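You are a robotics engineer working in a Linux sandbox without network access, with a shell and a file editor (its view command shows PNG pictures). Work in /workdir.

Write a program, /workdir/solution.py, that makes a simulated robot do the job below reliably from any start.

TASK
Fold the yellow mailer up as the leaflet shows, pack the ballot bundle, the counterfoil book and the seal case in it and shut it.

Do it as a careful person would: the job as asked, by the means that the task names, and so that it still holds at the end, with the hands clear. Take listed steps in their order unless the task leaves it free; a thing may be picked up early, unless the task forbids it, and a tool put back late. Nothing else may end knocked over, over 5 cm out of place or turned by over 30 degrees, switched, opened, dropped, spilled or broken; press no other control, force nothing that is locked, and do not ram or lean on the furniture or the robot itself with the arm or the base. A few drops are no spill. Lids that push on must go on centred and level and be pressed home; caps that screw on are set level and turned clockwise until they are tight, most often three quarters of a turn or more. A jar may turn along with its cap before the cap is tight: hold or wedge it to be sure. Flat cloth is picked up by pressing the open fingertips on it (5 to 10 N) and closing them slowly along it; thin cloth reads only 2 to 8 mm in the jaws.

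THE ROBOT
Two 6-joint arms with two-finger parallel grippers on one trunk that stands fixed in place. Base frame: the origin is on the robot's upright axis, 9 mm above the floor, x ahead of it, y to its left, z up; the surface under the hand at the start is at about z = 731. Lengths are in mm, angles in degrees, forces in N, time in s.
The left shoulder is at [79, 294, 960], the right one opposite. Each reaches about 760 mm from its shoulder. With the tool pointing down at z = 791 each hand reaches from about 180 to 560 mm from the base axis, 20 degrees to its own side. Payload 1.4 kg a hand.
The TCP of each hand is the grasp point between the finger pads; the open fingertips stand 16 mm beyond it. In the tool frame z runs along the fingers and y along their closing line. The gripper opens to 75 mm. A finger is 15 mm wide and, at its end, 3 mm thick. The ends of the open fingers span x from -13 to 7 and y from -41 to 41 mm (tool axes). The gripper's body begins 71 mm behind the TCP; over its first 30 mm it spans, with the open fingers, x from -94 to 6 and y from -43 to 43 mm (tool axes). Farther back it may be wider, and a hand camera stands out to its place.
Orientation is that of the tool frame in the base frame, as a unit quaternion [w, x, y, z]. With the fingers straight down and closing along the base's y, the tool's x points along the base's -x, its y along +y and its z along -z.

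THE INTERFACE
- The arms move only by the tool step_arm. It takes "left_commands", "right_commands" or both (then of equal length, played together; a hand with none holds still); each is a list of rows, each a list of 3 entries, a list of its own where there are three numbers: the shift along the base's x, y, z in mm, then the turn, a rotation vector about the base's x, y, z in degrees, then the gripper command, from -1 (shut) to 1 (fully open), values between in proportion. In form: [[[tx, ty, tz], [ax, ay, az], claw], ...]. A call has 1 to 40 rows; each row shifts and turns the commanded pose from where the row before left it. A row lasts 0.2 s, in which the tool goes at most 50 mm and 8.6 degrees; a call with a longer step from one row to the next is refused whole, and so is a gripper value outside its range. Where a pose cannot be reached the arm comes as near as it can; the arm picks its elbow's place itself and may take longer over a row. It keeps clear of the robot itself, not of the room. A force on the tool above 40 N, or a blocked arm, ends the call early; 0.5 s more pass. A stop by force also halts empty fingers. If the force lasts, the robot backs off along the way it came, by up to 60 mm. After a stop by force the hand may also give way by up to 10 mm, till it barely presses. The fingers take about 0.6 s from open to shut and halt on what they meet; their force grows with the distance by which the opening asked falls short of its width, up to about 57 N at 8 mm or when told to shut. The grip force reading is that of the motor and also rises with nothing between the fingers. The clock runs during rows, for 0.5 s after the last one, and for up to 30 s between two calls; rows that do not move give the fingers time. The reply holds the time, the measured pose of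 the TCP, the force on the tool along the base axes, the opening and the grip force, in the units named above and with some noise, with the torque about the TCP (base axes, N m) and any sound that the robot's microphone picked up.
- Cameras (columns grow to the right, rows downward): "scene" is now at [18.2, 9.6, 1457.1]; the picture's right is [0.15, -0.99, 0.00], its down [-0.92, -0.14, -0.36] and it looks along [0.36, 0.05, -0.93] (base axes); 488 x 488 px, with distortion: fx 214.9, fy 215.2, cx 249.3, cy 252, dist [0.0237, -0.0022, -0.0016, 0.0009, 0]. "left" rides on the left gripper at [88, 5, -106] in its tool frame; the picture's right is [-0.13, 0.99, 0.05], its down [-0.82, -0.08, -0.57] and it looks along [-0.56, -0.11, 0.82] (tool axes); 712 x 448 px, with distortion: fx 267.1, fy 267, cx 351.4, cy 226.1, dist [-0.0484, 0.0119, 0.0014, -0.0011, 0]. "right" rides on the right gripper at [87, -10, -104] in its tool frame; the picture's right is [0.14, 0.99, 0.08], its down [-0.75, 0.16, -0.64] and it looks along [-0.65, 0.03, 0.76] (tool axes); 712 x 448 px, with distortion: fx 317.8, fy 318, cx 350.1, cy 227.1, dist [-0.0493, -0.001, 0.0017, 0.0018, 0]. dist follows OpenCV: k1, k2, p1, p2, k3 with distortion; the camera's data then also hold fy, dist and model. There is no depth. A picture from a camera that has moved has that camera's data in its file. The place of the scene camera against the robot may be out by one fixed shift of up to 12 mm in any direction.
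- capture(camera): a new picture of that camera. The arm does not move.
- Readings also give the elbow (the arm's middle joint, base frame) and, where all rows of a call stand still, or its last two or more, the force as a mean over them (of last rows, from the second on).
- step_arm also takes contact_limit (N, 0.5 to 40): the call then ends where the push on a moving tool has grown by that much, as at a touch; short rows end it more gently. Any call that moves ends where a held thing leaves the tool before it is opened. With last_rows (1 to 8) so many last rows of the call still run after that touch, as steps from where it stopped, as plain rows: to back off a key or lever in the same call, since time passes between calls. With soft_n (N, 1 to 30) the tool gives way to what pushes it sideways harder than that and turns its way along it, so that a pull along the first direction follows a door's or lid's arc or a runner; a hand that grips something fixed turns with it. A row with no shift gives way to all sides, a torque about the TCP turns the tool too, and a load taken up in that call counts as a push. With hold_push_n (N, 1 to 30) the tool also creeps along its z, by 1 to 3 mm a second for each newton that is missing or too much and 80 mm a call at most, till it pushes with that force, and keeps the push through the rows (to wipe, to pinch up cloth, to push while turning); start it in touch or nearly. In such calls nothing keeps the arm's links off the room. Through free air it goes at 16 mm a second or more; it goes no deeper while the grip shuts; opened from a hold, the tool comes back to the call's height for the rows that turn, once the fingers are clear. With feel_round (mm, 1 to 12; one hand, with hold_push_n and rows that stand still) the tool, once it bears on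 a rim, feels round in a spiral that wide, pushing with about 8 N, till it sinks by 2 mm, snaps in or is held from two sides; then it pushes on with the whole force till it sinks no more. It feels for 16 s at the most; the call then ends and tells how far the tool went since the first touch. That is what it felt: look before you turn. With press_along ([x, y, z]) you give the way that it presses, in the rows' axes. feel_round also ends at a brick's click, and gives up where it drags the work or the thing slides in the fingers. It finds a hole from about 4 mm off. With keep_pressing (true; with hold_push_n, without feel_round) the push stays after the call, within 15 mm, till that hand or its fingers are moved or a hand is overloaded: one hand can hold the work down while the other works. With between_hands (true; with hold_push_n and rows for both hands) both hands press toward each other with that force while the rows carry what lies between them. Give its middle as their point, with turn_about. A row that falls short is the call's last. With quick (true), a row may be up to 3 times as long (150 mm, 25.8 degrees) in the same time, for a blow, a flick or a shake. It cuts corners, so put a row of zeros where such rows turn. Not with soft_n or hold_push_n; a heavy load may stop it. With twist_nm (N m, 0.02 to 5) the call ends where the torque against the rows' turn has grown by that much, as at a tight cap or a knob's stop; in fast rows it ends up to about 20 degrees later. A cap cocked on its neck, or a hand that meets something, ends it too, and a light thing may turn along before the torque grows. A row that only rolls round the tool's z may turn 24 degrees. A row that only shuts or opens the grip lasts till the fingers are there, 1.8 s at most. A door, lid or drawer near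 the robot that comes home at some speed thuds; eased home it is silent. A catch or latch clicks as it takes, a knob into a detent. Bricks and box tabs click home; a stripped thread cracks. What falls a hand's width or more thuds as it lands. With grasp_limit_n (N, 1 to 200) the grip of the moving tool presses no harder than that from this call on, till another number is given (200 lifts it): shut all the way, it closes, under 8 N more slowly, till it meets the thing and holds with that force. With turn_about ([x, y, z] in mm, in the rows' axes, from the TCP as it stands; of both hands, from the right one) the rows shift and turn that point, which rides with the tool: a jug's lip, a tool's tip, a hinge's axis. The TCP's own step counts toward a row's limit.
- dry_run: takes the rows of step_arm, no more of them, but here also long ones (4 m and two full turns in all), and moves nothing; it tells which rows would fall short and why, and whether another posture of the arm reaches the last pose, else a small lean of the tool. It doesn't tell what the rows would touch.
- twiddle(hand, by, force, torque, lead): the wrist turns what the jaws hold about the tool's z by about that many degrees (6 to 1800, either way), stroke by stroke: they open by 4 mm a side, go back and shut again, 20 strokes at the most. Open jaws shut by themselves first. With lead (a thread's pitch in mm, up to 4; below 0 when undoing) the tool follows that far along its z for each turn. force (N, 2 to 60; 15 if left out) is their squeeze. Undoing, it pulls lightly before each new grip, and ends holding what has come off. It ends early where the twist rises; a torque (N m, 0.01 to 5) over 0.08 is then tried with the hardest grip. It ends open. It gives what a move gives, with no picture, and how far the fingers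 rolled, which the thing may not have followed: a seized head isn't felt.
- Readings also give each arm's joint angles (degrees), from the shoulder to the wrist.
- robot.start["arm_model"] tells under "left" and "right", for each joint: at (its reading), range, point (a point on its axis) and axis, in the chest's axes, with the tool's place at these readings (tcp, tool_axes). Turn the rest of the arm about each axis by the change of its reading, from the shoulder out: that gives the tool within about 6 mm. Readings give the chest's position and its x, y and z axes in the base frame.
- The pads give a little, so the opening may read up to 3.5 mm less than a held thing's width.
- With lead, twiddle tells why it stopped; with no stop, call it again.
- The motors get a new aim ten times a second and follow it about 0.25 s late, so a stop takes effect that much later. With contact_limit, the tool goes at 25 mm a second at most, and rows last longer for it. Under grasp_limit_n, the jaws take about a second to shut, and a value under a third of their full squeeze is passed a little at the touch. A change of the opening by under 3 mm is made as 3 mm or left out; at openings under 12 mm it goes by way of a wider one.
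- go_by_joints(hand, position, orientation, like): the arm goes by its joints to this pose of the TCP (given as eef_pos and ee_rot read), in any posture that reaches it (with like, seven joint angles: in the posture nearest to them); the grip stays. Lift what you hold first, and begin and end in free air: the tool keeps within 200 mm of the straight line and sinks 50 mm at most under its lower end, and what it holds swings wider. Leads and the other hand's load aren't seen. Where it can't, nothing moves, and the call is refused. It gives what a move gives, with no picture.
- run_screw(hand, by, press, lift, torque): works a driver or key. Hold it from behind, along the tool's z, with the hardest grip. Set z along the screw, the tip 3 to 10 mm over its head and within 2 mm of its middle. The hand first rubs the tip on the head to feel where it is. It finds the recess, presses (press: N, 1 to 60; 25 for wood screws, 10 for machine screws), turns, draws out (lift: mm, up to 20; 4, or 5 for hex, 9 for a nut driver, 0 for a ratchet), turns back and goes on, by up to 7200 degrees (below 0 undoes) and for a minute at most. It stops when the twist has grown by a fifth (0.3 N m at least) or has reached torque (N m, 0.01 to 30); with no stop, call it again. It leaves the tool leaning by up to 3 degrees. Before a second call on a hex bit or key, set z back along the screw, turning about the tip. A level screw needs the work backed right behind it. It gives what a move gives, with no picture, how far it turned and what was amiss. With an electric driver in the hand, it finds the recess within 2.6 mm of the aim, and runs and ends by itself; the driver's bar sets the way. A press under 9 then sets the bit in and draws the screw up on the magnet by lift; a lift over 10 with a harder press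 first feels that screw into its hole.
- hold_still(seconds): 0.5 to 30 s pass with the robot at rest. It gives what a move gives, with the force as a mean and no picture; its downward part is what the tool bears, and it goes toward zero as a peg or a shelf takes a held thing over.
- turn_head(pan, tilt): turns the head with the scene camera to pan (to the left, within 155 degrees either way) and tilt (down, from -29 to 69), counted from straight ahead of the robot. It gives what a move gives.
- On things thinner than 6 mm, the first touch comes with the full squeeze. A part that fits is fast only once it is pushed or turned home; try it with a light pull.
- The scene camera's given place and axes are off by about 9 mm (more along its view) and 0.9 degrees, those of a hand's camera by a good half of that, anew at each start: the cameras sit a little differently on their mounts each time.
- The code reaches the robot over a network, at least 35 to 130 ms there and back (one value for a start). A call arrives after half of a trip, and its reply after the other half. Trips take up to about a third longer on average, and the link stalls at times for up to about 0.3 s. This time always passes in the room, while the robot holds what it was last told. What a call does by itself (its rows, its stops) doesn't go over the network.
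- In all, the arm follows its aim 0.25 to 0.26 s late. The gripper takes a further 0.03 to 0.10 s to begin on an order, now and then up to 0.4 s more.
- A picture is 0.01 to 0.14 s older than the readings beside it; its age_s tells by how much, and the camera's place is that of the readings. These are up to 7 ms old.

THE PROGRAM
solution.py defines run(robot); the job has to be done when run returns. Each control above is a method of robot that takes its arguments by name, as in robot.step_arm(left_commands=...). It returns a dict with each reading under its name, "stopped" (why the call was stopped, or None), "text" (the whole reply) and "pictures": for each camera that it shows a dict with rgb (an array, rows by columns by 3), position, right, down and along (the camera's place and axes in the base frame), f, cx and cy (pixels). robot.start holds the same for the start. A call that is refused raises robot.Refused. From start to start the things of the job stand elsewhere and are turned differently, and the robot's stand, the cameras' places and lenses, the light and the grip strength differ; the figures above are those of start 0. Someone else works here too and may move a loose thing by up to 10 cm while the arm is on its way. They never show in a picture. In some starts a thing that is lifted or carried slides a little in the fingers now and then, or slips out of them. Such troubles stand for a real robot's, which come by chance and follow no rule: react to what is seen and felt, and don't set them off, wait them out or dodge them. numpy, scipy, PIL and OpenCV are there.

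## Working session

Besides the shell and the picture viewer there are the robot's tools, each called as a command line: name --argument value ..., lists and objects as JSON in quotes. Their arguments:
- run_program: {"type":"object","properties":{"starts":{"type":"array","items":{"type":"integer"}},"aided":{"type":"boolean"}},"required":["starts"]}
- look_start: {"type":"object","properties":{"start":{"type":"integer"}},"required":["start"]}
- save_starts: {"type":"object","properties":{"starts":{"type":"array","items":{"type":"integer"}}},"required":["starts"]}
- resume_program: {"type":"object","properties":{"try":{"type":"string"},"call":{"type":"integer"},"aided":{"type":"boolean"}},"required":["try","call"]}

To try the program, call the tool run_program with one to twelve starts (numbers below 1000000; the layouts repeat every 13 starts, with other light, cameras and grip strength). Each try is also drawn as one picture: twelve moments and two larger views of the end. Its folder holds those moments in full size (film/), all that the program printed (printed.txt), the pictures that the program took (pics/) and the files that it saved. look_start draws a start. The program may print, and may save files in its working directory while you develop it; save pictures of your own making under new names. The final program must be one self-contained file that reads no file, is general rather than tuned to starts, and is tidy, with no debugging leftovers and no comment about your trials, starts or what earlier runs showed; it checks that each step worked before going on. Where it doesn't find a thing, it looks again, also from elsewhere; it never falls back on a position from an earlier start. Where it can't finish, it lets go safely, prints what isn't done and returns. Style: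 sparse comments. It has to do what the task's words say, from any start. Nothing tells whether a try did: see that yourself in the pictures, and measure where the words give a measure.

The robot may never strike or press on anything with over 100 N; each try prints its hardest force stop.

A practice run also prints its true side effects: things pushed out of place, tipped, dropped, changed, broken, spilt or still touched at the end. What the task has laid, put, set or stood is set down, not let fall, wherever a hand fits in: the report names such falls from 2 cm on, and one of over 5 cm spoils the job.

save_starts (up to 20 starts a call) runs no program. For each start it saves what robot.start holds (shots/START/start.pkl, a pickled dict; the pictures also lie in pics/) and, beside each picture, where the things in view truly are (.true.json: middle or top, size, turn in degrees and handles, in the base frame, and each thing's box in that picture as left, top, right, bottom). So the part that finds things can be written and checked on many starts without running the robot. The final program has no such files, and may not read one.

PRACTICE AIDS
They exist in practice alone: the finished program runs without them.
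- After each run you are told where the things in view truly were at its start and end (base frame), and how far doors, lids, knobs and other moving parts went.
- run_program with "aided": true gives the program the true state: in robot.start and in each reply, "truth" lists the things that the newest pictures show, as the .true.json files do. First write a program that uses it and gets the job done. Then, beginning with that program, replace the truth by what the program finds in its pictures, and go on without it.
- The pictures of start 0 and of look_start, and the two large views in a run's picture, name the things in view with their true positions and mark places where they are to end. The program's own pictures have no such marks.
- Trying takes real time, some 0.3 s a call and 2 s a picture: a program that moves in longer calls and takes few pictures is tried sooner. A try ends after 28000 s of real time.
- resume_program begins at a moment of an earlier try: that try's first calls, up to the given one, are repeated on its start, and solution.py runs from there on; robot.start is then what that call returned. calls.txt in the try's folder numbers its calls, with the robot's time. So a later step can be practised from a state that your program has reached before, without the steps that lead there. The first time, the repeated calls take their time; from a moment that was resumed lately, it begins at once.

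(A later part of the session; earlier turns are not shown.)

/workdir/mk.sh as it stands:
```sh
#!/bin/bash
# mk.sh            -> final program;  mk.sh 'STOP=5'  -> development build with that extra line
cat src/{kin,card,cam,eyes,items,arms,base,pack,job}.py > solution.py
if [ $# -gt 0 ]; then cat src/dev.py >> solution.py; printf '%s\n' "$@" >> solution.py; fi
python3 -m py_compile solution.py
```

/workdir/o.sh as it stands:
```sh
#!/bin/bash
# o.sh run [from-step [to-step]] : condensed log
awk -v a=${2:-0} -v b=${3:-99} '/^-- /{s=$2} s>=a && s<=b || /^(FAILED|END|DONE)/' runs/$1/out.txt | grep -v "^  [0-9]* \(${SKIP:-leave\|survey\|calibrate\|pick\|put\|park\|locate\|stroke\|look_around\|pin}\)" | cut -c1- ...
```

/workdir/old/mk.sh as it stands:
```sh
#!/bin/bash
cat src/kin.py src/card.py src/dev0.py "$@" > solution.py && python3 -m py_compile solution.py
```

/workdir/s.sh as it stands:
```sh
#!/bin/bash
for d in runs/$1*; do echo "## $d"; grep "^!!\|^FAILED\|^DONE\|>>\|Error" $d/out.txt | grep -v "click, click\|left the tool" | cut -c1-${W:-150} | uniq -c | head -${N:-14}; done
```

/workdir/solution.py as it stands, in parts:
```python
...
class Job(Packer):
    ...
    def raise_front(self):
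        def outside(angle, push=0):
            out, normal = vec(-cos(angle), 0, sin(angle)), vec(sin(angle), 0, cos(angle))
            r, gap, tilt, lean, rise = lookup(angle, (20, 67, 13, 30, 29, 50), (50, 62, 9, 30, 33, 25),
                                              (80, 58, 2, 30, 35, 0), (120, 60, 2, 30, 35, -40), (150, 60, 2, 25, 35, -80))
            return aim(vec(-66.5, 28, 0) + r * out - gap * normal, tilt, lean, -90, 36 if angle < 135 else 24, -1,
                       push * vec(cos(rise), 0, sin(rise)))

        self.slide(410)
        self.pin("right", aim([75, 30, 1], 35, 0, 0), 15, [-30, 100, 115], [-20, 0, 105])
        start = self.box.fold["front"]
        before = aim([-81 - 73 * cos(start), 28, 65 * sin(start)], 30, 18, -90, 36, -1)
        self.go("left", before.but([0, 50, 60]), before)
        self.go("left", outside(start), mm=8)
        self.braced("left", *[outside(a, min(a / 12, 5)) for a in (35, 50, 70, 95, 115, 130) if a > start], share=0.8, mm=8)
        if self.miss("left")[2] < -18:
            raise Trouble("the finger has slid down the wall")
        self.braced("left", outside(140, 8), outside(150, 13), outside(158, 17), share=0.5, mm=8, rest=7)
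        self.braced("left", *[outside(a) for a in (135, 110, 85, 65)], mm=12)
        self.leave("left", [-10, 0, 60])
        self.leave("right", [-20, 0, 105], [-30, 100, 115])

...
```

run_program --starts '[12,27,30,61,28,33]' --aided true

```text
start 12: the program ran to its end; ended at 965 s after 523 calls; force stops 0; side effects: none; picture: runs/085_start12/film.png
truly, at the start (base frame, mm): yellow mailer middle [477.0, 59.0, 751.0], turned -179.0 degrees; ballot bundle middle [525.0, -356.0, 757.0], turned -140.0 degrees; yellow mailer inside top [477.0, 55.0, 752.0], turned -179.0 degrees; counterfoil book middle [527.0, 286.0, 757.0], turned 53.0 degrees; seal case middle [451.0, 454.0, 757.0], turned -140.0 degrees; yellow mailer right back ear middle [343.0, -44.0, 751.0], turned to 0.0 degrees (shut 90.0, open 0.0); yellow mailer right inner wall middle [253.0, 57.0, 751.0], turned to 0.0 degrees (shut 90.0, open 0.0); yellow mailer right wall top middle [292.0, 57.0, 751.0], turned to 0.0 degrees (shut 90.0, open 0.0); yellow mailer right outer wall middle [332.0, 58.0, 751.0], turned to -0.0 degrees (shut 90.0, open 0.0); yellow mailer right lid wing middle [355.0, -147.0, 751.0], turned to 0.0 degrees (shut 90.0, open 0.0); yellow mailer back wall middle [478.0, -44.0, 751.0], turned to -0.0 degrees (shut 90.0, open 0.0); yellow mailer right front ear middle [341.0, 160.0, 751.0], turned to -0.0 degrees (shut 90.0, open 0.0); yellow mailer lid middle [479.0, -145.0, 751.0], turned to 0.0 degrees (shut 90.0, open 0.0); yellow mailer tuck flap middle [481.0, -243.0, 751.0], turned to -0.0 degrees (shut 90.0, open 0.0); yellow mailer front wall middle [476.0, 162.0, 751.0], turned to 0.0 degrees (shut 90.0, open 0.0); yellow mailer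 left back ear middle [613.0, -41.0, 751.0], turned to 0.0 degrees (shut 90.0, open 0.0)
truly, at the end (base frame, mm): yellow mailer middle [403.0, 0.0, 751.0], turned -86.0 degrees; yellow mailer left wall top middle [395.0, 105.0, 824.0], turned to 82.9 degrees (shut 90.0, open 0.0); yellow mailer right wall top middle [411.0, -105.0, 824.0], turned to 88.1 degrees (shut 90.0, open 0.0); yellow mailer right front ear middle [374.0, -108.0, 786.0], turned to 89.6 degrees (shut 90.0, open 0.0); yellow mailer left front ear middle [359.0, 102.0, 786.0], turned to 89.6 degrees (shut 90.0, open 0.0); yellow mailer left outer wall middle [395.0, 108.0, 787.0], turned to 89.7 degrees (shut 90.0, open 0.0); yellow mailer right outer wall middle [411.0, -109.0, 787.0], turned to 89.6 degrees (shut 90.0, open 0.0); yellow mailer left inner wall middle [396.0, 101.0, 789.0], turned to 96.5 degrees (shut 90.0, open 0.0); yellow mailer right inner wall middle [410.0, -101.0, 788.0], turned to 91.3 degrees (shut 90.0, open 0.0); yellow mailer right lid wing middle [410.0, -96.0, 794.0], turned to 92.8 degrees (shut 90.0, open 0.0); yellow mailer front wall middle [336.0, -5.0, 787.0], turned to 89.3 degrees (shut 90.0, open 0.0); yellow mailer tuck flap middle [339.0, -5.0, 786.0], turned to 88.7 degrees (shut 90.0, open 0.0); yellow mailer lid middle [403.0, 0.0, 821.0], turned to 91.0 degrees (shut 90.0, open 0.0)
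truly, parts that move: yellow mailer right back ear turns from 90 (shut) to 0 (open) degrees: 0 at the start, -32.4 to 165.3 on the way, 89.6 at the end; yellow mailer right inner wall turns from 90 (shut) to 0 (open) degrees: 0 at the start, 0 to 110.3 on the way, 91.3 at the end; yellow mailer right wall top turns from 90 (shut) to 0 (open) degrees: 0 at the start, -0.3 to 96.2 on the way, 88.1 at the end; yellow mailer right outer wall turns from 90 (shut) to 0 (open) degrees: -0 at the start, -0 to 90.3 on the way, 89.6 at the end; yellow mailer right lid wing turns from 90 (shut) to 0 (open) degrees: 0 at the start, 0 to 169.7 on the way, 92.8 at the end; yellow mailer back wall turns from 90 (shut) to 0 (open) degrees: -0 at the start, -0.8 to 150.2 on the way, 91 at the end; yellow mailer right front ear turns from 90 (shut) to 0 (open) degrees: -0 at the start, -71.2 to 172 on the way, 89.6 at the end; yellow mailer lid turns from 90 (shut) to 0 (open) degrees: 0 at the start, -14.7 to 91 on the way, 91 at the end

start 27: the program ran to its end; ended at 283 s after 194 calls; force stops 0; side effects: none; picture: runs/085_start27/film.png
truly, at the start (base frame, mm): yellow mailer middle [393.0, -127.0, 736.0], turned -87.0 degrees; ballot bundle middle [598.0, 215.0, 743.0], turned 31.0 degrees; yellow mailer inside top [397.0, -127.0, 738.0], turned -87.0 degrees; counterfoil book middle [619.0, 84.0, 743.0], turned -165.0 degrees; seal case middle [498.0, -422.0, 743.0], turned -43.0 degrees; yellow mailer right front ear middle [298.0, -267.0, 736.0], turned to -0.0 degrees (shut 90.0, open 0.0); yellow mailer right outer wall middle [400.0, -272.0, 736.0], turned to -0.0 degrees (shut 90.0, open 0.0); yellow mailer front wall middle [290.0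, -132.0, 736.0], turned to 0.0 degrees (shut 90.0, open 0.0); yellow mailer right wall top middle [402.0, -312.0, 736.0], turned to 0.0 degrees (shut 90.0, open 0.0); yellow mailer right inner wall middle [404.0, -351.0, 736.0], turned to 0.0 degrees (shut 90.0, open 0.0); yellow mailer right back ear middle [501.0, -257.0, 736.0], turned to 0.0 degrees (shut 90.0, open 0.0); yellow mailer back wall middle [496.0, -122.0, 736.0], turned to -0.0 degrees (shut 90.0, open 0.0); yellow mailer left front ear middle [285.0, 3.0, 736.0], turned to -0.0 degrees (shut 90.0, open 0.0); yellow mailer left outer wall middle [386.0, 18.0, 736.0], turned to 0.0 degrees (shut 90.0, open 0.0); yellow mailer right lid wing middle [604.0, -242.0, 736.0], turned to 0.0 degrees (shut 90.0, open 0.0); yellow mailer left wall top middle [384.0, 58.0, 736.0], turned to 0.0 degrees (shut 90.0, open 0.0)
truly, at the end (base frame, mm): yellow mailer middle [393.0, -127.0, 736.0], turned -87.0 degrees; ballot bundle middle [602.0, 363.0, 743.0], turned 7.0 degrees; yellow mailer inside top [397.0, -127.0, 738.0], turned -87.0 degrees; counterfoil book middle [669.0, 94.0, 743.0], turned -165.0 degrees; seal case middle [498.0, -422.0, 743.0], turned -43.0 degrees; yellow mailer right front ear middle [298.0, -267.0, 736.0], turned to -0.0 degrees (shut 90.0, open 0.0); yellow mailer right outer wall middle [400.0, -272.0, 736.0], turned to -0.0 degrees (shut 90.0, open 0.0); yellow mailer right wall top middle [402.0, -312.0, 736.0], turned to 0.0 degrees (shut 90.0, open 0.0); yellow mailer right inner wall middle [404.0, -351.0, 736.0], turned to 0.0 degrees (shut 90.0, open 0.0); yellow mailer front wall middle [290.0, -132.0, 736.0], turned to 0.0 degrees (shut 90.0, open 0.0); yellow mailer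 left inner wall middle [383.0, 97.0, 736.0], turned to 0.0 degrees (shut 90.0, open 0.0); yellow mailer right back ear middle [501.0, -257.0, 736.0], turned to 0.0 degrees (shut 90.0, open 0.0); yellow mailer left wall top middle [384.0, 58.0, 736.0], turned to 0.0 degrees (shut 90.0, open 0.0); yellow mailer back wall middle [496.0, -122.0, 736.0], turned to -0.0 degrees (shut 90.0, open 0.0); yellow mailer left outer wall middle [386.0, 18.0, 736.0], turned to 0.0 degrees (shut 90.0, open 0.0); yellow mailer left front ear middle [285.0, 3.0, 736.0], turned to -0.0 degrees (shut 90.0, open 0.0)
truly, parts that move: yellow mailer right front ear turns from 90 (shut) to 0 (open) degrees: -0 at the start, -0 to -0 on the way, -0 at the end; yellow mailer right outer wall turns from 90 (shut) to 0 (open) degrees: -0 at the start, -0 to -0 on the way, -0 at the end; yellow mailer front wall turns from 90 (shut) to 0 (open) degrees: 0 at the start, 0 to 0 on the way, 0 at the end; yellow mailer right wall top turns from 90 (shut) to 0 (open) degrees: 0 at the start, 0 to 0 on the way, 0 at the end; yellow mailer right inner wall turns from 90 (shut) to 0 (open) degrees: 0 at the start, 0 to 0 on the way, 0 at the end; yellow mailer right back ear turns from 90 (shut) to 0 (open) degrees: 0 at the start, 0 to 0 on the way, 0 at the end; yellow mailer back wall turns from 90 (shut) to 0 (open) degrees: -0 at the start, -0 to -0 on the way, -0 at the end; yellow mailer left front ear turns from 90 (shut) to 0 (open) degrees: -0 at the start, -0 to -0 on the way, -0 at the end

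start 30: the program ran to its end; ended at 399 s after 259 calls; force stops 0; side effects: none; picture: runs/085_start30/film.png
truly, at the start (base frame, mm): yellow mailer middle [328.0, 6.0, 735.0], turned -83.0 degrees; ballot bundle middle [310.0, 371.0, 742.0], turned 10.0 degrees; yellow mailer inside top [332.0, 6.0, 737.0], turned -83.0 degrees; counterfoil book middle [461.0, -370.0, 742.0], turned 94.0 degrees; seal case middle [419.0, 287.0, 742.0], turned 99.0 degrees; yellow mailer left wall top middle [306.0, 190.0, 735.0], turned to 0.0 degrees (shut 90.0, open 0.0); yellow mailer right outer wall middle [345.0, -138.0, 735.0], turned to -0.0 degrees (shut 90.0, open 0.0); yellow mailer left inner wall middle [302.0, 229.0, 735.0], turned to 0.0 degrees (shut 90.0, open 0.0); yellow mailer left outer wall middle [311.0, 150.0, 735.0], turned to 0.0 degrees (shut 90.0, open 0.0); yellow mailer right wall top middle [350.0, -178.0, 735.0], turned to 0.0 degrees (shut 90.0, open 0.0); yellow mailer right front ear middle [243.0, -140.0, 735.0], turned to -0.0 degrees (shut 90.0, open 0.0); yellow mailer left back ear middle [413.0, 152.0, 735.0], turned to 0.0 degrees (shut 90.0, open 0.0); yellow mailer right inner wall middle [355.0, -217.0, 735.0], turned to 0.0 degrees (shut 90.0, open 0.0); yellow mailer right back ear middle [445.0, -116.0, 735.0], turned to 0.0 degrees (shut 90.0, open 0.0); yellow mailer front wall middle [226.0, -6.0, 735.0], turned to 0.0 degrees (shut 90.0, open 0.0); yellow mailer left front ear middle [211.0, 128.0, 735.0], turned to -0.0 degrees (shut 90.0, open 0.0)
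truly, at the end (base frame, mm): yellow mailer middle [443.0, 88.0, 735.0], turned -92.0 degrees; ballot bundle middle [521.0, 389.0, 742.0], turned 18.0 degrees; yellow mailer inside top [447.0, 88.0, 737.0], turned -92.0 degrees; counterfoil book middle [461.0, -370.0, 742.0], turned 94.0 degrees; seal case middle [482.0, 476.0, 742.0], turned -157.0 degrees; yellow mailer left front ear middle [352.0, 227.0, 753.0], turned to 0.1 degrees (shut 90.0, open 0.0); yellow mailer left wall top middle [451.0, 272.0, 735.0], turned to -0.1 degrees (shut 90.0, open 0.0); yellow mailer left outer wall middle [450.0, 233.0, 735.0], turned to 0.0 degrees (shut 90.0, open 0.0); yellow mailer left inner wall middle [453.0, 312.0, 735.0], turned to 0.1 degrees (shut 90.0, open 0.0); yellow mailer right inner wall middle [433.0, -136.0, 735.0], turned to 0.1 degrees (shut 90.0, open 0.0); yellow mailer front wall middle [346.0, 92.0, 754.0], turned to 30.8 degrees (shut 90.0, open 0.0); yellow mailer right wall top middle [435.0, -97.0, 735.0], turned to -0.2 degrees (shut 90.0, open 0.0); yellow mailer right front ear middle [341.0, -43.0, 753.0], turned to -0.1 degrees (shut 90.0, open 0.0); yellow mailer left back ear middle [551.0, 218.0, 735.0], turned to 0.0 degrees (shut 90.0, open 0.0); yellow mailer right outer wall middle [437.0, -57.0, 735.0], turned to 0.0 degrees (shut 90.0, open 0.0); yellow mailer back wall middle [546.0, 83.0, 735.0], turned to 0.0 degrees (shut 90.0, open 0.0)
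truly, parts that move: yellow mailer left wall top turns from 90 (shut) to 0 (open) degrees: 0 at the start, -0.1 to 0 on the way, -0.1 at the end; yellow mailer right outer wall turns from 90 (shut) to 0 (open) degrees: -0 at the start, -0 to 2.2 on the way, 0 at the end; yellow mailer left inner wall turns from 90 (shut) to 0 (open) degrees: 0 at the start, 0 to 0.1 on the way, 0.1 at the end; yellow mailer left outer wall turns from 90 (shut) to 0 (open) degrees: 0 at the start, -0.2 to 2.1 on the way, 0 at the end; yellow mailer right wall top turns from 90 (shut) to 0 (open) degrees: 0 at the start, -0.2 to 0.1 on the way, -0.2 at the end; yellow mailer right front ear turns from 90 (shut) to 0 (open) degrees: -0 at the start, -1.3 to -0 on the way, -0.1 at the end; yellow mailer left back ear turns from 90 (shut) to 0 (open) degrees: 0 at the start, 0 to 0 on the way, 0 at the end; yellow mailer right inner wall turns from 90 (shut) to 0 (open) degrees: 0 at the start, 0 to 0.2 on the way, 0.1 at the end

start 61: the program ran to its end; ended at 539 s after 377 calls; force stops 0; side effects: none; picture: runs/085_start61/film.png
truly, at the start (base frame, mm): yellow mailer middle [422.0, -108.0, 738.0], turned 27.0 degrees; ballot bundle middle [462.0, 487.0, 745.0], turned -72.0 degrees; yellow mailer inside top [420.0, -105.0, 740.0], turned 27.0 degrees; counterfoil book middle [482.0, -340.0, 745.0], turned -23.0 degrees; seal case middle [609.0, 348.0, 745.0], turned -116.0 degrees; yellow mailer tuck flap middle [287.0, 162.0, 738.0], turned to -0.0 degrees (shut 90.0, open 0.0); yellow mailer right lid wing middle [442.0, 131.0, 738.0], turned to 0.0 degrees (shut 90.0, open 0.0); yellow mailer lid middle [330.0, 75.0, 738.0], turned to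 -0.0 degrees (shut 90.0, open 0.0); yellow mailer right back ear middle [497.0, 43.0, 738.0], turned to 0.0 degrees (shut 90.0, open 0.0); yellow mailer back wall middle [376.0, -16.0, 738.0], turned to -0.0 degrees (shut 90.0, open 0.0); yellow mailer left back ear middle [255.0, -77.0, 738.0], turned to 0.0 degrees (shut 90.0, open 0.0); yellow mailer left outer wall middle [292.0, -173.0, 738.0], turned to -0.0 degrees (shut 90.0, open 0.0); yellow mailer left wall top middle [256.0, -191.0, 738.0], turned to 0.0 degrees (shut 90.0, open 0.0); yellow mailer left lid wing middle [219.0, 20.0, 738.0], turned to 0.0 degrees (shut 90.0, open 0.0); yellow mailer left inner wall middle [221.0, -208.0, 738.0], turned to 0.0 degrees (shut 90.0, open 0.0); yellow mailer left front ear middle [346.0, -259.0, 738.0], turned to -0.0 degrees (shut 90.0, open 0.0)
truly, at the end (base frame, mm): yellow mailer middle [444.0, -3.0, 738.0], turned -98.0 degrees; ballot bundle middle [462.0, 487.0, 745.0], turned -72.0 degrees; yellow mailer inside top [448.0, -4.0, 740.0], turned -98.0 degrees; counterfoil book middle [487.0, -343.0, 745.0], turned -7.0 degrees; seal case middle [603.0, 358.0, 745.0], turned -171.0 degrees; yellow mailer right inner wall middle [411.0, -225.0, 738.0], turned to 0.1 degrees (shut 90.0, open 0.0); yellow mailer left front ear middle [367.0, 145.0, 755.0], turned to 0.1 degrees (shut 90.0, open 0.0); yellow mailer right wall top middle [417.0, -186.0, 738.0], turned to -0.1 degrees (shut 90.0, open 0.0); yellow mailer right front ear middle [328.0, -123.0, 755.0], turned to -0.3 degrees (shut 90.0, open 0.0); yellow mailer left inner wall middle [477.0, 219.0, 738.0], turned to 0.1 degrees (shut 90.0, open 0.0); yellow mailer right outer wall middle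 [423.0, -147.0, 738.0], turned to 0.0 degrees (shut 90.0, open 0.0); yellow mailer left wall top middle [471.0, 180.0, 738.0], turned to -0.0 degrees (shut 90.0, open 0.0); yellow mailer left outer wall middle [465.0, 140.0, 738.0], turned to 0.0 degrees (shut 90.0, open 0.0); yellow mailer right back ear middle [525.0, -152.0, 738.0], turned to 0.0 degrees (shut 90.0, open 0.0); yellow mailer front wall middle [347.0, 11.0, 756.0], turned to 29.0 degrees (shut 90.0, open 0.0); yellow mailer left back ear middle [564.0, 116.0, 738.0], turned to 0.0 degrees (shut 90.0, open 0.0)
truly, parts that move: yellow mailer tuck flap turns from 90 (shut) to 0 (open) degrees: -0 at the start, -0 to -0 on the way, 0 at the end; yellow mailer right lid wing turns from 90 (shut) to 0 (open) degrees: 0 at the start, 0 to 0.1 on the way, 0 at the end; yellow mailer lid turns from 90 (shut) to 0 (open) degrees: -0 at the start, -0.1 to 3.8 on the way, -0 at the end; yellow mailer right back ear turns from 90 (shut) to 0 (open) degrees: 0 at the start, 0 to 0 on the way, 0 at the end; yellow mailer back wall turns from 90 (shut) to 0 (open) degrees: -0 at the start, -0.8 to 9.9 on the way, 0 at the end; yellow mailer left back ear turns from 90 (shut) to 0 (open) degrees: 0 at the start, 0 to 0.1 on the way, 0 at the end; yellow mailer left outer wall turns from 90 (shut) to 0 (open) degrees: -0 at the start, -0 to 2.1 on the way, 0 at the end; yellow mailer left wall top turns from 90 (shut) to 0 (open) degrees: 0 at the start, -0.1 to 0 on the way, -0 at the end

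start 28: the program ran to its end; ended at 348 s after 224 calls; force stops 0; side effects: none; picture: runs/085_start28/film.png
truly, at the start (base frame, mm): yellow mailer middle [405.0, 147.0, 739.0], turned -83.0 degrees; ballot bundle middle [606.0, 421.0, 745.0], turned 79.0 degrees; yellow mailer inside top [409.0, 148.0, 740.0], turned -83.0 degrees; counterfoil book middle [472.0, -287.0, 745.0], turned -18.0 degrees; seal case middle [417.0, 557.0, 745.0], turned -45.0 degrees; yellow mailer left inner wall middle [379.0, 370.0, 739.0], turned to 0.0 degrees (shut 90.0, open 0.0); yellow mailer right front ear middle [319.0, 2.0, 739.0], turned to -0.0 degrees (shut 90.0, open 0.0); yellow mailer left wall top middle [384.0, 331.0, 739.0], turned to 0.0 degrees (shut 90.0, open 0.0); yellow mailer left outer wall middle [388.0, 291.0, 739.0], turned to 0.0 degrees (shut 90.0, open 0.0); yellow mailer front wall middle [303.0, 136.0, 739.0], turned to 0.0 degrees (shut 90.0, open 0.0); yellow mailer left front ear middle [288.0, 270.0, 739.0], turned to -0.0 degrees (shut 90.0, open 0.0); yellow mailer right outer wall middle [422.0, 3.0, 739.0], turned to -0.0 degrees (shut 90.0, open 0.0); yellow mailer left back ear middle [490.0, 293.0, 739.0], turned to 0.0 degrees (shut 90.0, open 0.0); yellow mailer right wall top middle [426.0, -36.0, 739.0], turned to 0.0 degrees (shut 90.0, open 0.0); yellow mailer right inner wall middle [431.0, -75.0, 739.0], turned to 0.0 degrees (shut 90.0, open 0.0); yellow mailer right back ear middle [521.0, 25.0, 739.0], turned to 0.0 degrees (shut 90.0, open 0.0)
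truly, at the end (base frame, mm): yellow mailer middle [436.0, 47.0, 739.0], turned -94.0 degrees; ballot bundle middle [585.0, 406.0, 745.0], turned 12.0 degrees; yellow mailer inside top [440.0, 47.0, 740.0], turned -94.0 degrees; counterfoil book middle [474.0, -304.0, 745.0], turned -1.0 degrees; seal case middle [417.0, 557.0, 745.0], turned -45.0 degrees; yellow mailer left front ear middle [348.0, 189.0, 756.0], turned to -0.4 degrees (shut 90.0, open 0.0); yellow mailer left wall top middle [449.0, 232.0, 739.0], turned to -0.1 degrees (shut 90.0, open 0.0); yellow mailer left inner wall middle [451.0, 271.0, 739.0], turned to 0.0 degrees (shut 90.0, open 0.0); yellow mailer right inner wall middle [421.0, -176.0, 739.0], turned to 0.1 degrees (shut 90.0, open 0.0); yellow mailer left outer wall middle [446.0, 192.0, 739.0], turned to 0.0 degrees (shut 90.0, open 0.0); yellow mailer right wall top middle [424.0, -137.0, 739.0], turned to -0.1 degrees (shut 90.0, open 0.0); yellow mailer right front ear middle [330.0, -81.0, 756.0], turned to -0.3 degrees (shut 90.0, open 0.0); yellow mailer right outer wall middle [427.0, -97.0, 739.0], turned to 0.0 degrees (shut 90.0, open 0.0); yellow mailer front wall middle [339.0, 54.0, 757.0], turned to 29.8 degrees (shut 90.0, open 0.0); yellow mailer left back ear middle [547.0, 175.0, 739.0], turned to 0.0 degrees (shut 90.0, open 0.0); yellow mailer right back ear middle [529.0, -94.0, 739.0], turned to 0.0 degrees (shut 90.0, open 0.0)
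truly, parts that move: yellow mailer left inner wall turns from 90 (shut) to 0 (open) degrees: 0 at the start, 0 to 0.3 on the way, 0 at the end; yellow mailer right front ear turns from 90 (shut) to 0 (open) degrees: -0 at the start, -0.3 to 0.1 on the way, -0.3 at the end; yellow mailer left wall top turns from 90 (shut) to 0 (open) degrees: 0 at the start, -0.1 to 0.2 on the way, -0.1 at the end; yellow mailer left outer wall turns from 90 (shut) to 0 (open) degrees: 0 at the start, 0 to 1.8 on the way, 0 at the end; yellow mailer front wall turns from 90 (shut) to 0 (open) degrees: 0 at the start, 0 to 66.9 on the way, 29.8 at the end; yellow mailer left front ear turns from 90 (shut) to 0 (open) degrees: -0 at the start, -0.4 to -0 on the way, -0.4 at the end; yellow mailer right outer wall turns from 90 (shut) to 0 (open) degrees: -0 at the start, -0 to 1.9 on the way, 0 at the end; yellow mailer left back ear turns from 90 (shut) to 0 (open) degrees: 0 at the start, 0 to 0 on the way, 0 at the end

start 33: the program ran to its end; ended at 938 s after 491 calls; force stops 0; side effects: none; picture: runs/085_start33/film.png
truly, at the start (base frame, mm): yellow mailer middle [408.0, 133.0, 750.0], turned -112.0 degrees; ballot bundle middle [374.0, -290.0, 756.0], turned 0.0 degrees; yellow mailer inside top [411.0, 131.0, 751.0], turned -112.0 degrees; counterfoil book middle [297.0, 485.0, 756.0], turned 135.0 degrees; seal case middle [449.0, 475.0, 756.0], turned -91.0 degrees; yellow mailer right front ear middle [262.0, 46.0, 750.0], turned to -0.0 degrees (shut 90.0, open 0.0); yellow mailer right wall top middle [338.0, -38.0, 750.0], turned to 0.0 degrees (shut 90.0, open 0.0); yellow mailer right outer wall middle [353.0, -1.0, 750.0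], turned to -0.0 degrees (shut 90.0, open 0.0); yellow mailer right inner wall middle [323.0, -75.0, 750.0], turned to 0.0 degrees (shut 90.0, open 0.0); yellow mailer left front ear middle [365.0, 296.0, 750.0], turned to -0.0 degrees (shut 90.0, open 0.0); yellow mailer left inner wall middle [492.0, 340.0, 750.0], turned to 0.0 degrees (shut 90.0, open 0.0); yellow mailer left wall top middle [478.0, 304.0, 750.0], turned to 0.0 degrees (shut 90.0, open 0.0); yellow mailer right back ear middle [451.0, -31.0, 750.0], turned to 0.0 degrees (shut 90.0, open 0.0); yellow mailer left outer wall middle [463.0, 267.0, 750.0], turned to 0.0 degrees (shut 90.0, open 0.0); yellow mailer front wall middle [313.0, 172.0, 750.0], turned to 0.0 degrees (shut 90.0, open 0.0); yellow mailer back wall middle [503.0, 94.0, 750.0], turned to -0.0 degrees (shut 90.0, open 0.0)
truly, at the end (base frame, mm): yellow mailer middle [416.0, 2.0, 750.0], turned -86.0 degrees; yellow mailer left wall top middle [409.0, 107.0, 823.0], turned to 83.6 degrees (shut 90.0, open 0.0); yellow mailer right wall top middle [423.0, -103.0, 823.0], turned to 87.3 degrees (shut 90.0, open 0.0); yellow mailer right front ear middle [386.0, -105.0, 785.0], turned to 89.6 degrees (shut 90.0, open 0.0); yellow mailer left front ear middle [373.0, 104.0, 785.0], turned to 89.6 degrees (shut 90.0, open 0.0); yellow mailer left outer wall middle [409.0, 110.0, 786.0], turned to 89.7 degrees (shut 90.0, open 0.0); yellow mailer right outer wall middle [423.0, -106.0, 786.0], turned to 89.6 degrees (shut 90.0, open 0.0); yellow mailer left inner wall middle [409.0, 103.0, 787.0], turned to 95.8 degrees (shut 90.0, open 0.0); yellow mailer right inner wall middle [423.0, -99.0, 787.0], turned to 92.2 degrees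 (shut 90.0, open 0.0); yellow mailer right lid wing middle [423.0, -93.0, 793.0], turned to 93.5 degrees (shut 90.0, open 0.0); yellow mailer front wall middle [349.0, -2.0, 786.0], turned to 89.3 degrees (shut 90.0, open 0.0); yellow mailer tuck flap middle [352.0, -2.0, 785.0], turned to 88.7 degrees (shut 90.0, open 0.0); yellow mailer lid middle [416.0, 2.0, 820.0], turned to 91.0 degrees (shut 90.0, open 0.0); leaflet middle [759.0, -312.0, 881.0], turned -92.0 degrees
truly, parts that move: yellow mailer right front ear turns from 90 (shut) to 0 (open) degrees: -0 at the start, -73.3 to 172 on the way, 89.6 at the end; yellow mailer right wall top turns from 90 (shut) to 0 (open) degrees: 0 at the start, -0.3 to 95.6 on the way, 87.3 at the end; yellow mailer right outer wall turns from 90 (shut) to 0 (open) degrees: -0 at the start, -0 to 90.3 on the way, 89.6 at the end; yellow mailer right inner wall turns from 90 (shut) to 0 (open) degrees: 0 at the start, 0 to 110.2 on the way, 92.2 at the end; yellow mailer left front ear turns from 90 (shut) to 0 (open) degrees: -0 at the start, -73.3 to 171.9 on the way, 89.6 at the end; yellow mailer left inner wall turns from 90 (shut) to 0 (open) degrees: 0 at the start, 0 to 114.7 on the way, 95.8 at the end; yellow mailer left wall top turns from 90 (shut) to 0 (open) degrees: 0 at the start, -0.1 to 85 on the way, 83.6 at the end; yellow mailer right back ear turns from 90 (shut) to 0 (open) degrees: 0 at the start, -29.6 to 166.5 on the way, 89.6 at the end
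```

```bash
cd /workdir && ./s.sh 085 | cut -c1-160 | head -40; SKIP='survey\|let_go\|leave\|stroke' W=170 ./o.sh 085_start30 6 6 | head -24;  SKIP='survey\|let_go\|leave\|stroke' W=170 ./o.sh 085_start33 6 6 | head -14
```

```text
## runs/085_start12
      1 DONE
## runs/085_start27
      1 !! put the counterfoil book aside: the counterfoil book is not under the hand
      3 !! put the counterfoil book aside: the counterfoil book cannot be grasped
      1 FAILED 1 clear a space could not put the counterfoil book aside
## runs/085_start28
      1 !! put the ballot bundle aside: the ballot bundle has moved
      3 !! fold the front: the finger has slid down the wall
      1 FAILED 6 raise the front wall could not fold the front
## runs/085_start30
      1 !! put the ballot bundle aside: the ballot bundle is not under the hand
      3 !! fold the front: the finger has slid down the wall
      1 FAILED 6 raise the front wall could not fold the front
## runs/085_start33
      1 !! fold the front: the finger has slid down the wall
      1 DONE
## runs/085_start61
      3 !! fold the front: the finger has slid down the wall
      1 FAILED 6 raise the front wall could not fold the front
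-- 6 raise the front wall
 * 136 see 0.98 [398 64 3] box[0 0 0]
 * 146 see 0.98 [408 75 5] box[0 -1 0]
  147 pin r[75 30 10]e[0 1 0]F[-5 2 0]g0 box[0 -1 0] 
  152 pin r[75 30 1]e[-3 3 -3]F[0 -1 14]g0 box[0 -1 0] 
 * 153 see 0.98 [409 77 5] box[-1 -2 0]
  154 raise_front l[-132 31 28]e[-3 2 -3]F[-1 1 1]g37 box[-1 -2 0] 
  155 raise_front l[-118 32 20]e[-4 3 -4]F[0 0 1]g37 box[-1 -2 0] 
  156 raise_front l[-15 33 56]e[-26 11 -25]F[-7 0 0]g37 r[74 31 1]e[1 1 -3]F[0 1 10]g0 box[9 4 -5]t9 f=59 b=9
!! fold the front: the finger has slid down the wall
 * 166 see 0.98 [433 84 -2] box[0 -1 -1] f=30/29 lfe=-2/0 rfe=-1/-0
 * 177 see 0.98 [424 82 1] box[0 -1 -1]
 * 188 see 0.98 [420 81 2] box[0 -1 -1]
 * 199 see 0.98 [417 81 3] box[-1 0 0]
  200 pin r[75 30 10]e[-1 0 -1]F[-6 2 0]g0 box[-1 0 0] 
  204 pin r[75 30 1]e[-2 3 -3]F[3 0 13]g0 box[-1 0 0] 
 * 205 see 0.98 [419 82 3] box[-2 -1 0]
  206 raise_front l[-127 31 37]e[-1 1 -2]F[-1 0 1]g37 box[-2 -1 0] 
  207 raise_front l[-114 33 30]e[-3 2 -4]F[1 0 1]g37 box[-2 -1 0] 
  208 raise_front l[-15 33 56]e[-28 10 -27]F[-5 1 2]g37 r[74 31 1]e[1 0 -3]F[2 -1 12]g0 box[7 3 -4]t8 f=59 b=8
!! fold the front: the finger has slid down the wall
 * 218 see 0.98 [440 88 -2] box[0 -1 0] f=30/30 lfe=-2/0 rfe=-1/-0
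 * 229 see 0.98 [425 84 1] box[0 -1 -1]
 * 240 see 0.98 [418 82 3] box[0 0 -1]
-- 6 raise the front wall
 * 96 see 0.98 [406 52 3] box[0 -1 0]
  97 pin r[75 30 10]e[-1 1 0]F[0 0 0]g0 box[0 -1 0] 
  102 pin r[75 30 1]e[-2 3 -3]F[1 0 14]g0 box[0 -1 0] 
 * 103 see 0.98 [405 53 3] box[0 -2 0]
  104 raise_front l[-132 31 29]e[-3 1 -3]F[-1 1 1]g37 box[0 -2 0] 
  105 raise_front l[-118 32 20]e[-2 2 -4]F[0 1 1]g37 box[0 -2 0] 
  106 raise_front l[-15 33 56]e[-28 11 -26]F[-7 2 1]g37 r[75 31 1]e[0 1 -3]F[1 0 12]g0 box[8 3 -4]t6 f=62 b=6
!! fold the front: the finger has slid down the wall
 * 116 see 0.96 [424 56 -3] box[-1 0 0] f=30/30 lfe=-1/0 rfe=-1/-0
 * 127 see 0.97 [414 61 2] box[0 -1 1]
  128 pin r[75 30 10]e[1 -1 0]F[0 -1 0]g0 box[0 -1 1] 
  133 pin r[75 30 1]e[-1 2 -3]F[0 0 15]g0 box[0 -1 1] 
 * 134 see 0.94 [413 63 2] box[0 -2 1]
```

```bash
cd /workdir && for r in runs/07[5-9]* runs/08[025]*; do grep -H 'raise_front l\[-15 3' $r/out.txt | sed 's#runs/##; s#/out.txt:##; s/raise_front l.-15 33 56.//' | cut -c1-150 | head -2; done | head -50
```

```text
080_start0  113 e[-10 -1 -9]F[-4 0 4]g36 r[74 31 1]e[-4 3 -4]F[0 0 13]g0 box[0 0 -1] f=126
080_start1  137 e[-8 -5 -8]F[-4 0 4]g36 r[75 31 1]e[-4 3 -3]F[-1 1 15]g0 box[-1 -2 -1] f=129
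080_start11  209 e[-10 -5 -8]F[-5 -1 3]g37 r[75 31 1]e[-4 2 -2]F[4 1 16]g0 box[-1 0 0] f=127
080_start8  139 e[-10 -2 -10]F[-5 0 4]g37 r[74 31 1]e[-1 1 -1]F[1 1 15]g0 box[1 -1 -1] f=125
082_start1  137 e[-13 1 -13]F[-5 1 5]g36 r[75 31 1]e[-3 1 -3]F[-1 0 13]g0 box[-1 -1 0] f=126
082_start12  200 e[-9 -3 -9]F[-5 0 4]g37 r[74 32 1]e[-3 2 -1]F[2 1 14]g0 box[-1 -2 -1] f=129
082_start2  138 e[-9 -5 -8]F[-5 1 4]g37 r[75 31 1]e[-5 3 -1]F[-1 1 16]g0 box[-1 -1 0] f=127
082_start3  137 e[-10 -2 -9]F[-4 0 4]g37 r[74 31 1]e[-4 2 -2]F[0 1 14]g0 box[3 1 -1] f=124
082_start4  140 e[-19 3 -18]F[-9 2 10]g36 r[75 31 1]e[-1 2 -3]F[2 3 16]g0 box[8 2 -4] f=105
082_start4  170 e[-4 -3 -4]F[-4 1 4]g36 r[75 31 1]e[-3 1 -3]F[1 0 12]g0 box[0 -1 -1] f=130
082_start5  138 e[-10 -3 -10]F[-5 0 2]g36 r[74 31 1]e[-4 3 -5]F[1 -1 12]g0 box[2 1 -2] f=124
082_start6  153 e[-12 -2 -9]F[-6 0 4]g36 r[75 31 1]e[-3 1 -4]F[0 0 13]g0 box[3 0 -2] f=119
082_start7  106 e[-7 -6 -6]F[-3 0 4]g37 r[75 31 1]e[-6 2 -2]F[0 0 12]g0 box[-1 -2 0] f=129
085_start12  193 e[-8 -4 -9]F[-5 -1 3]g37 r[74 32 1]e[-4 3 -2]F[0 1 16]g0 box[0 -1 0] f=128
085_start28  153 e[-29 11 -27]F[-5 0 0]g37 r[74 31 1]e[-1 2 -1]F[2 0 14]g0 box[5 4 -3]t8 f=60 b=8
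085_start28  184 e[-29 10 -27]F[-6 1 0]g36 r[74 31 1]e[1 1 -2]F[0 0 14]g0 box[5 4 -2]t10 f=58 b=10
085_start30  156 e[-26 11 -25]F[-7 0 0]g37 r[74 31 1]e[1 1 -3]F[0 1 10]g0 box[9 4 -5]t9 f=59 b=9
085_start30  208 e[-28 10 -27]F[-5 1 2]g37 r[74 31 1]e[1 0 -3]F[2 -1 12]g0 box[7 3 -4]t8 f=59 b=8
085_start33  106 e[-28 11 -26]F[-7 2 1]g37 r[75 31 1]e[0 1 -3]F[1 0 12]g0 box[8 3 -4]t6 f=62 b=6
085_start33  137 e[-21 2 -17]F[-7 1 4]g37 r[76 31 1]e[2 2 -3]F[1 0 10]g0 box[7 1 -2] f=97
085_start61  263 e[-28 11 -27]F[-5 1 2]g36 r[75 31 1]e[1 2 -2]F[0 1 13]g0 box[6 4 -3]t10 f=57 b=10
085_start61  315 e[-28 11 -27]F[-5 0 1]g37 r[74 32 1]e[2 1 -2]F[0 0 13]g0 box[6 4 -3]t10 f=57 b=10
```

```bash
cd /workdir && ./mk.sh && cp solution.py tmp/sol0.py && for p in "[75, 30, 1], 35, 0, 0" "[20, 45, 1], 35, 0, 0" "[25, 60, 1], 30, 0, 0" "[25, 40, 1], 30, -5, 0" "[25, 50, 1], 30, 0, -45" "[25, 50, 1], 30, 0, -75"; do echo "== $p"; python3 - "$p" <<'E'
import sys
s=open('tmp/sol0.py').read().replace('[75, 30, 1], 35, 0, 0',sys.argv[1]);open('solution.py','w').write(s)
E
python3 fake.py '[check(y,["raise_front"],card=True) for y in (0,80)]' | sed "s/'l \(tip\|finger\)[^,}]*//g" | cut -c1-260; done; cp tmp/sol0.py solution.py
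```

```text
== [75, 30, 1], 35, 0, 0
== [20, 45, 1], 35, 0, 0
== [25, 60, 1], 30, 0, 0
== [25, 40, 1], 30, -5, 0
0 raise_front/raise_front:17 {'hands': 21}
0 raise_front/raise_front:18 {'hands': 23}
80 raise_front/raise_front:17 {'hands': 21}
80 raise_front/raise_front:18 {'hands': 23}
== [25, 50, 1], 30, 0, -45
0 raise_front/raise_front:14 {'hands': 17}
0 raise_front/raise_front:17 {'hands': 1}
0 raise_front/raise_front:18 {'hands': 1}
80 raise_front/raise_front:14 {'hands': 17}
80 raise_front/raise_front:17 {'hands': 1}
80 raise_front/raise_front:18 {'hands': 1}
== [25, 50, 1], 30, 0, -75
0 raise_front/raise_front:14 {'hands': 14}
0 raise_front/raise_front:17 {'hands': -1}
0 raise_front/raise_front:18 {'hands': 1}
80 raise_front/raise_front:14 {'hands': 14}
80 raise_front/raise_front:17 {'hands': -1}
80 raise_front/raise_front:18 {'hands': 1}
```

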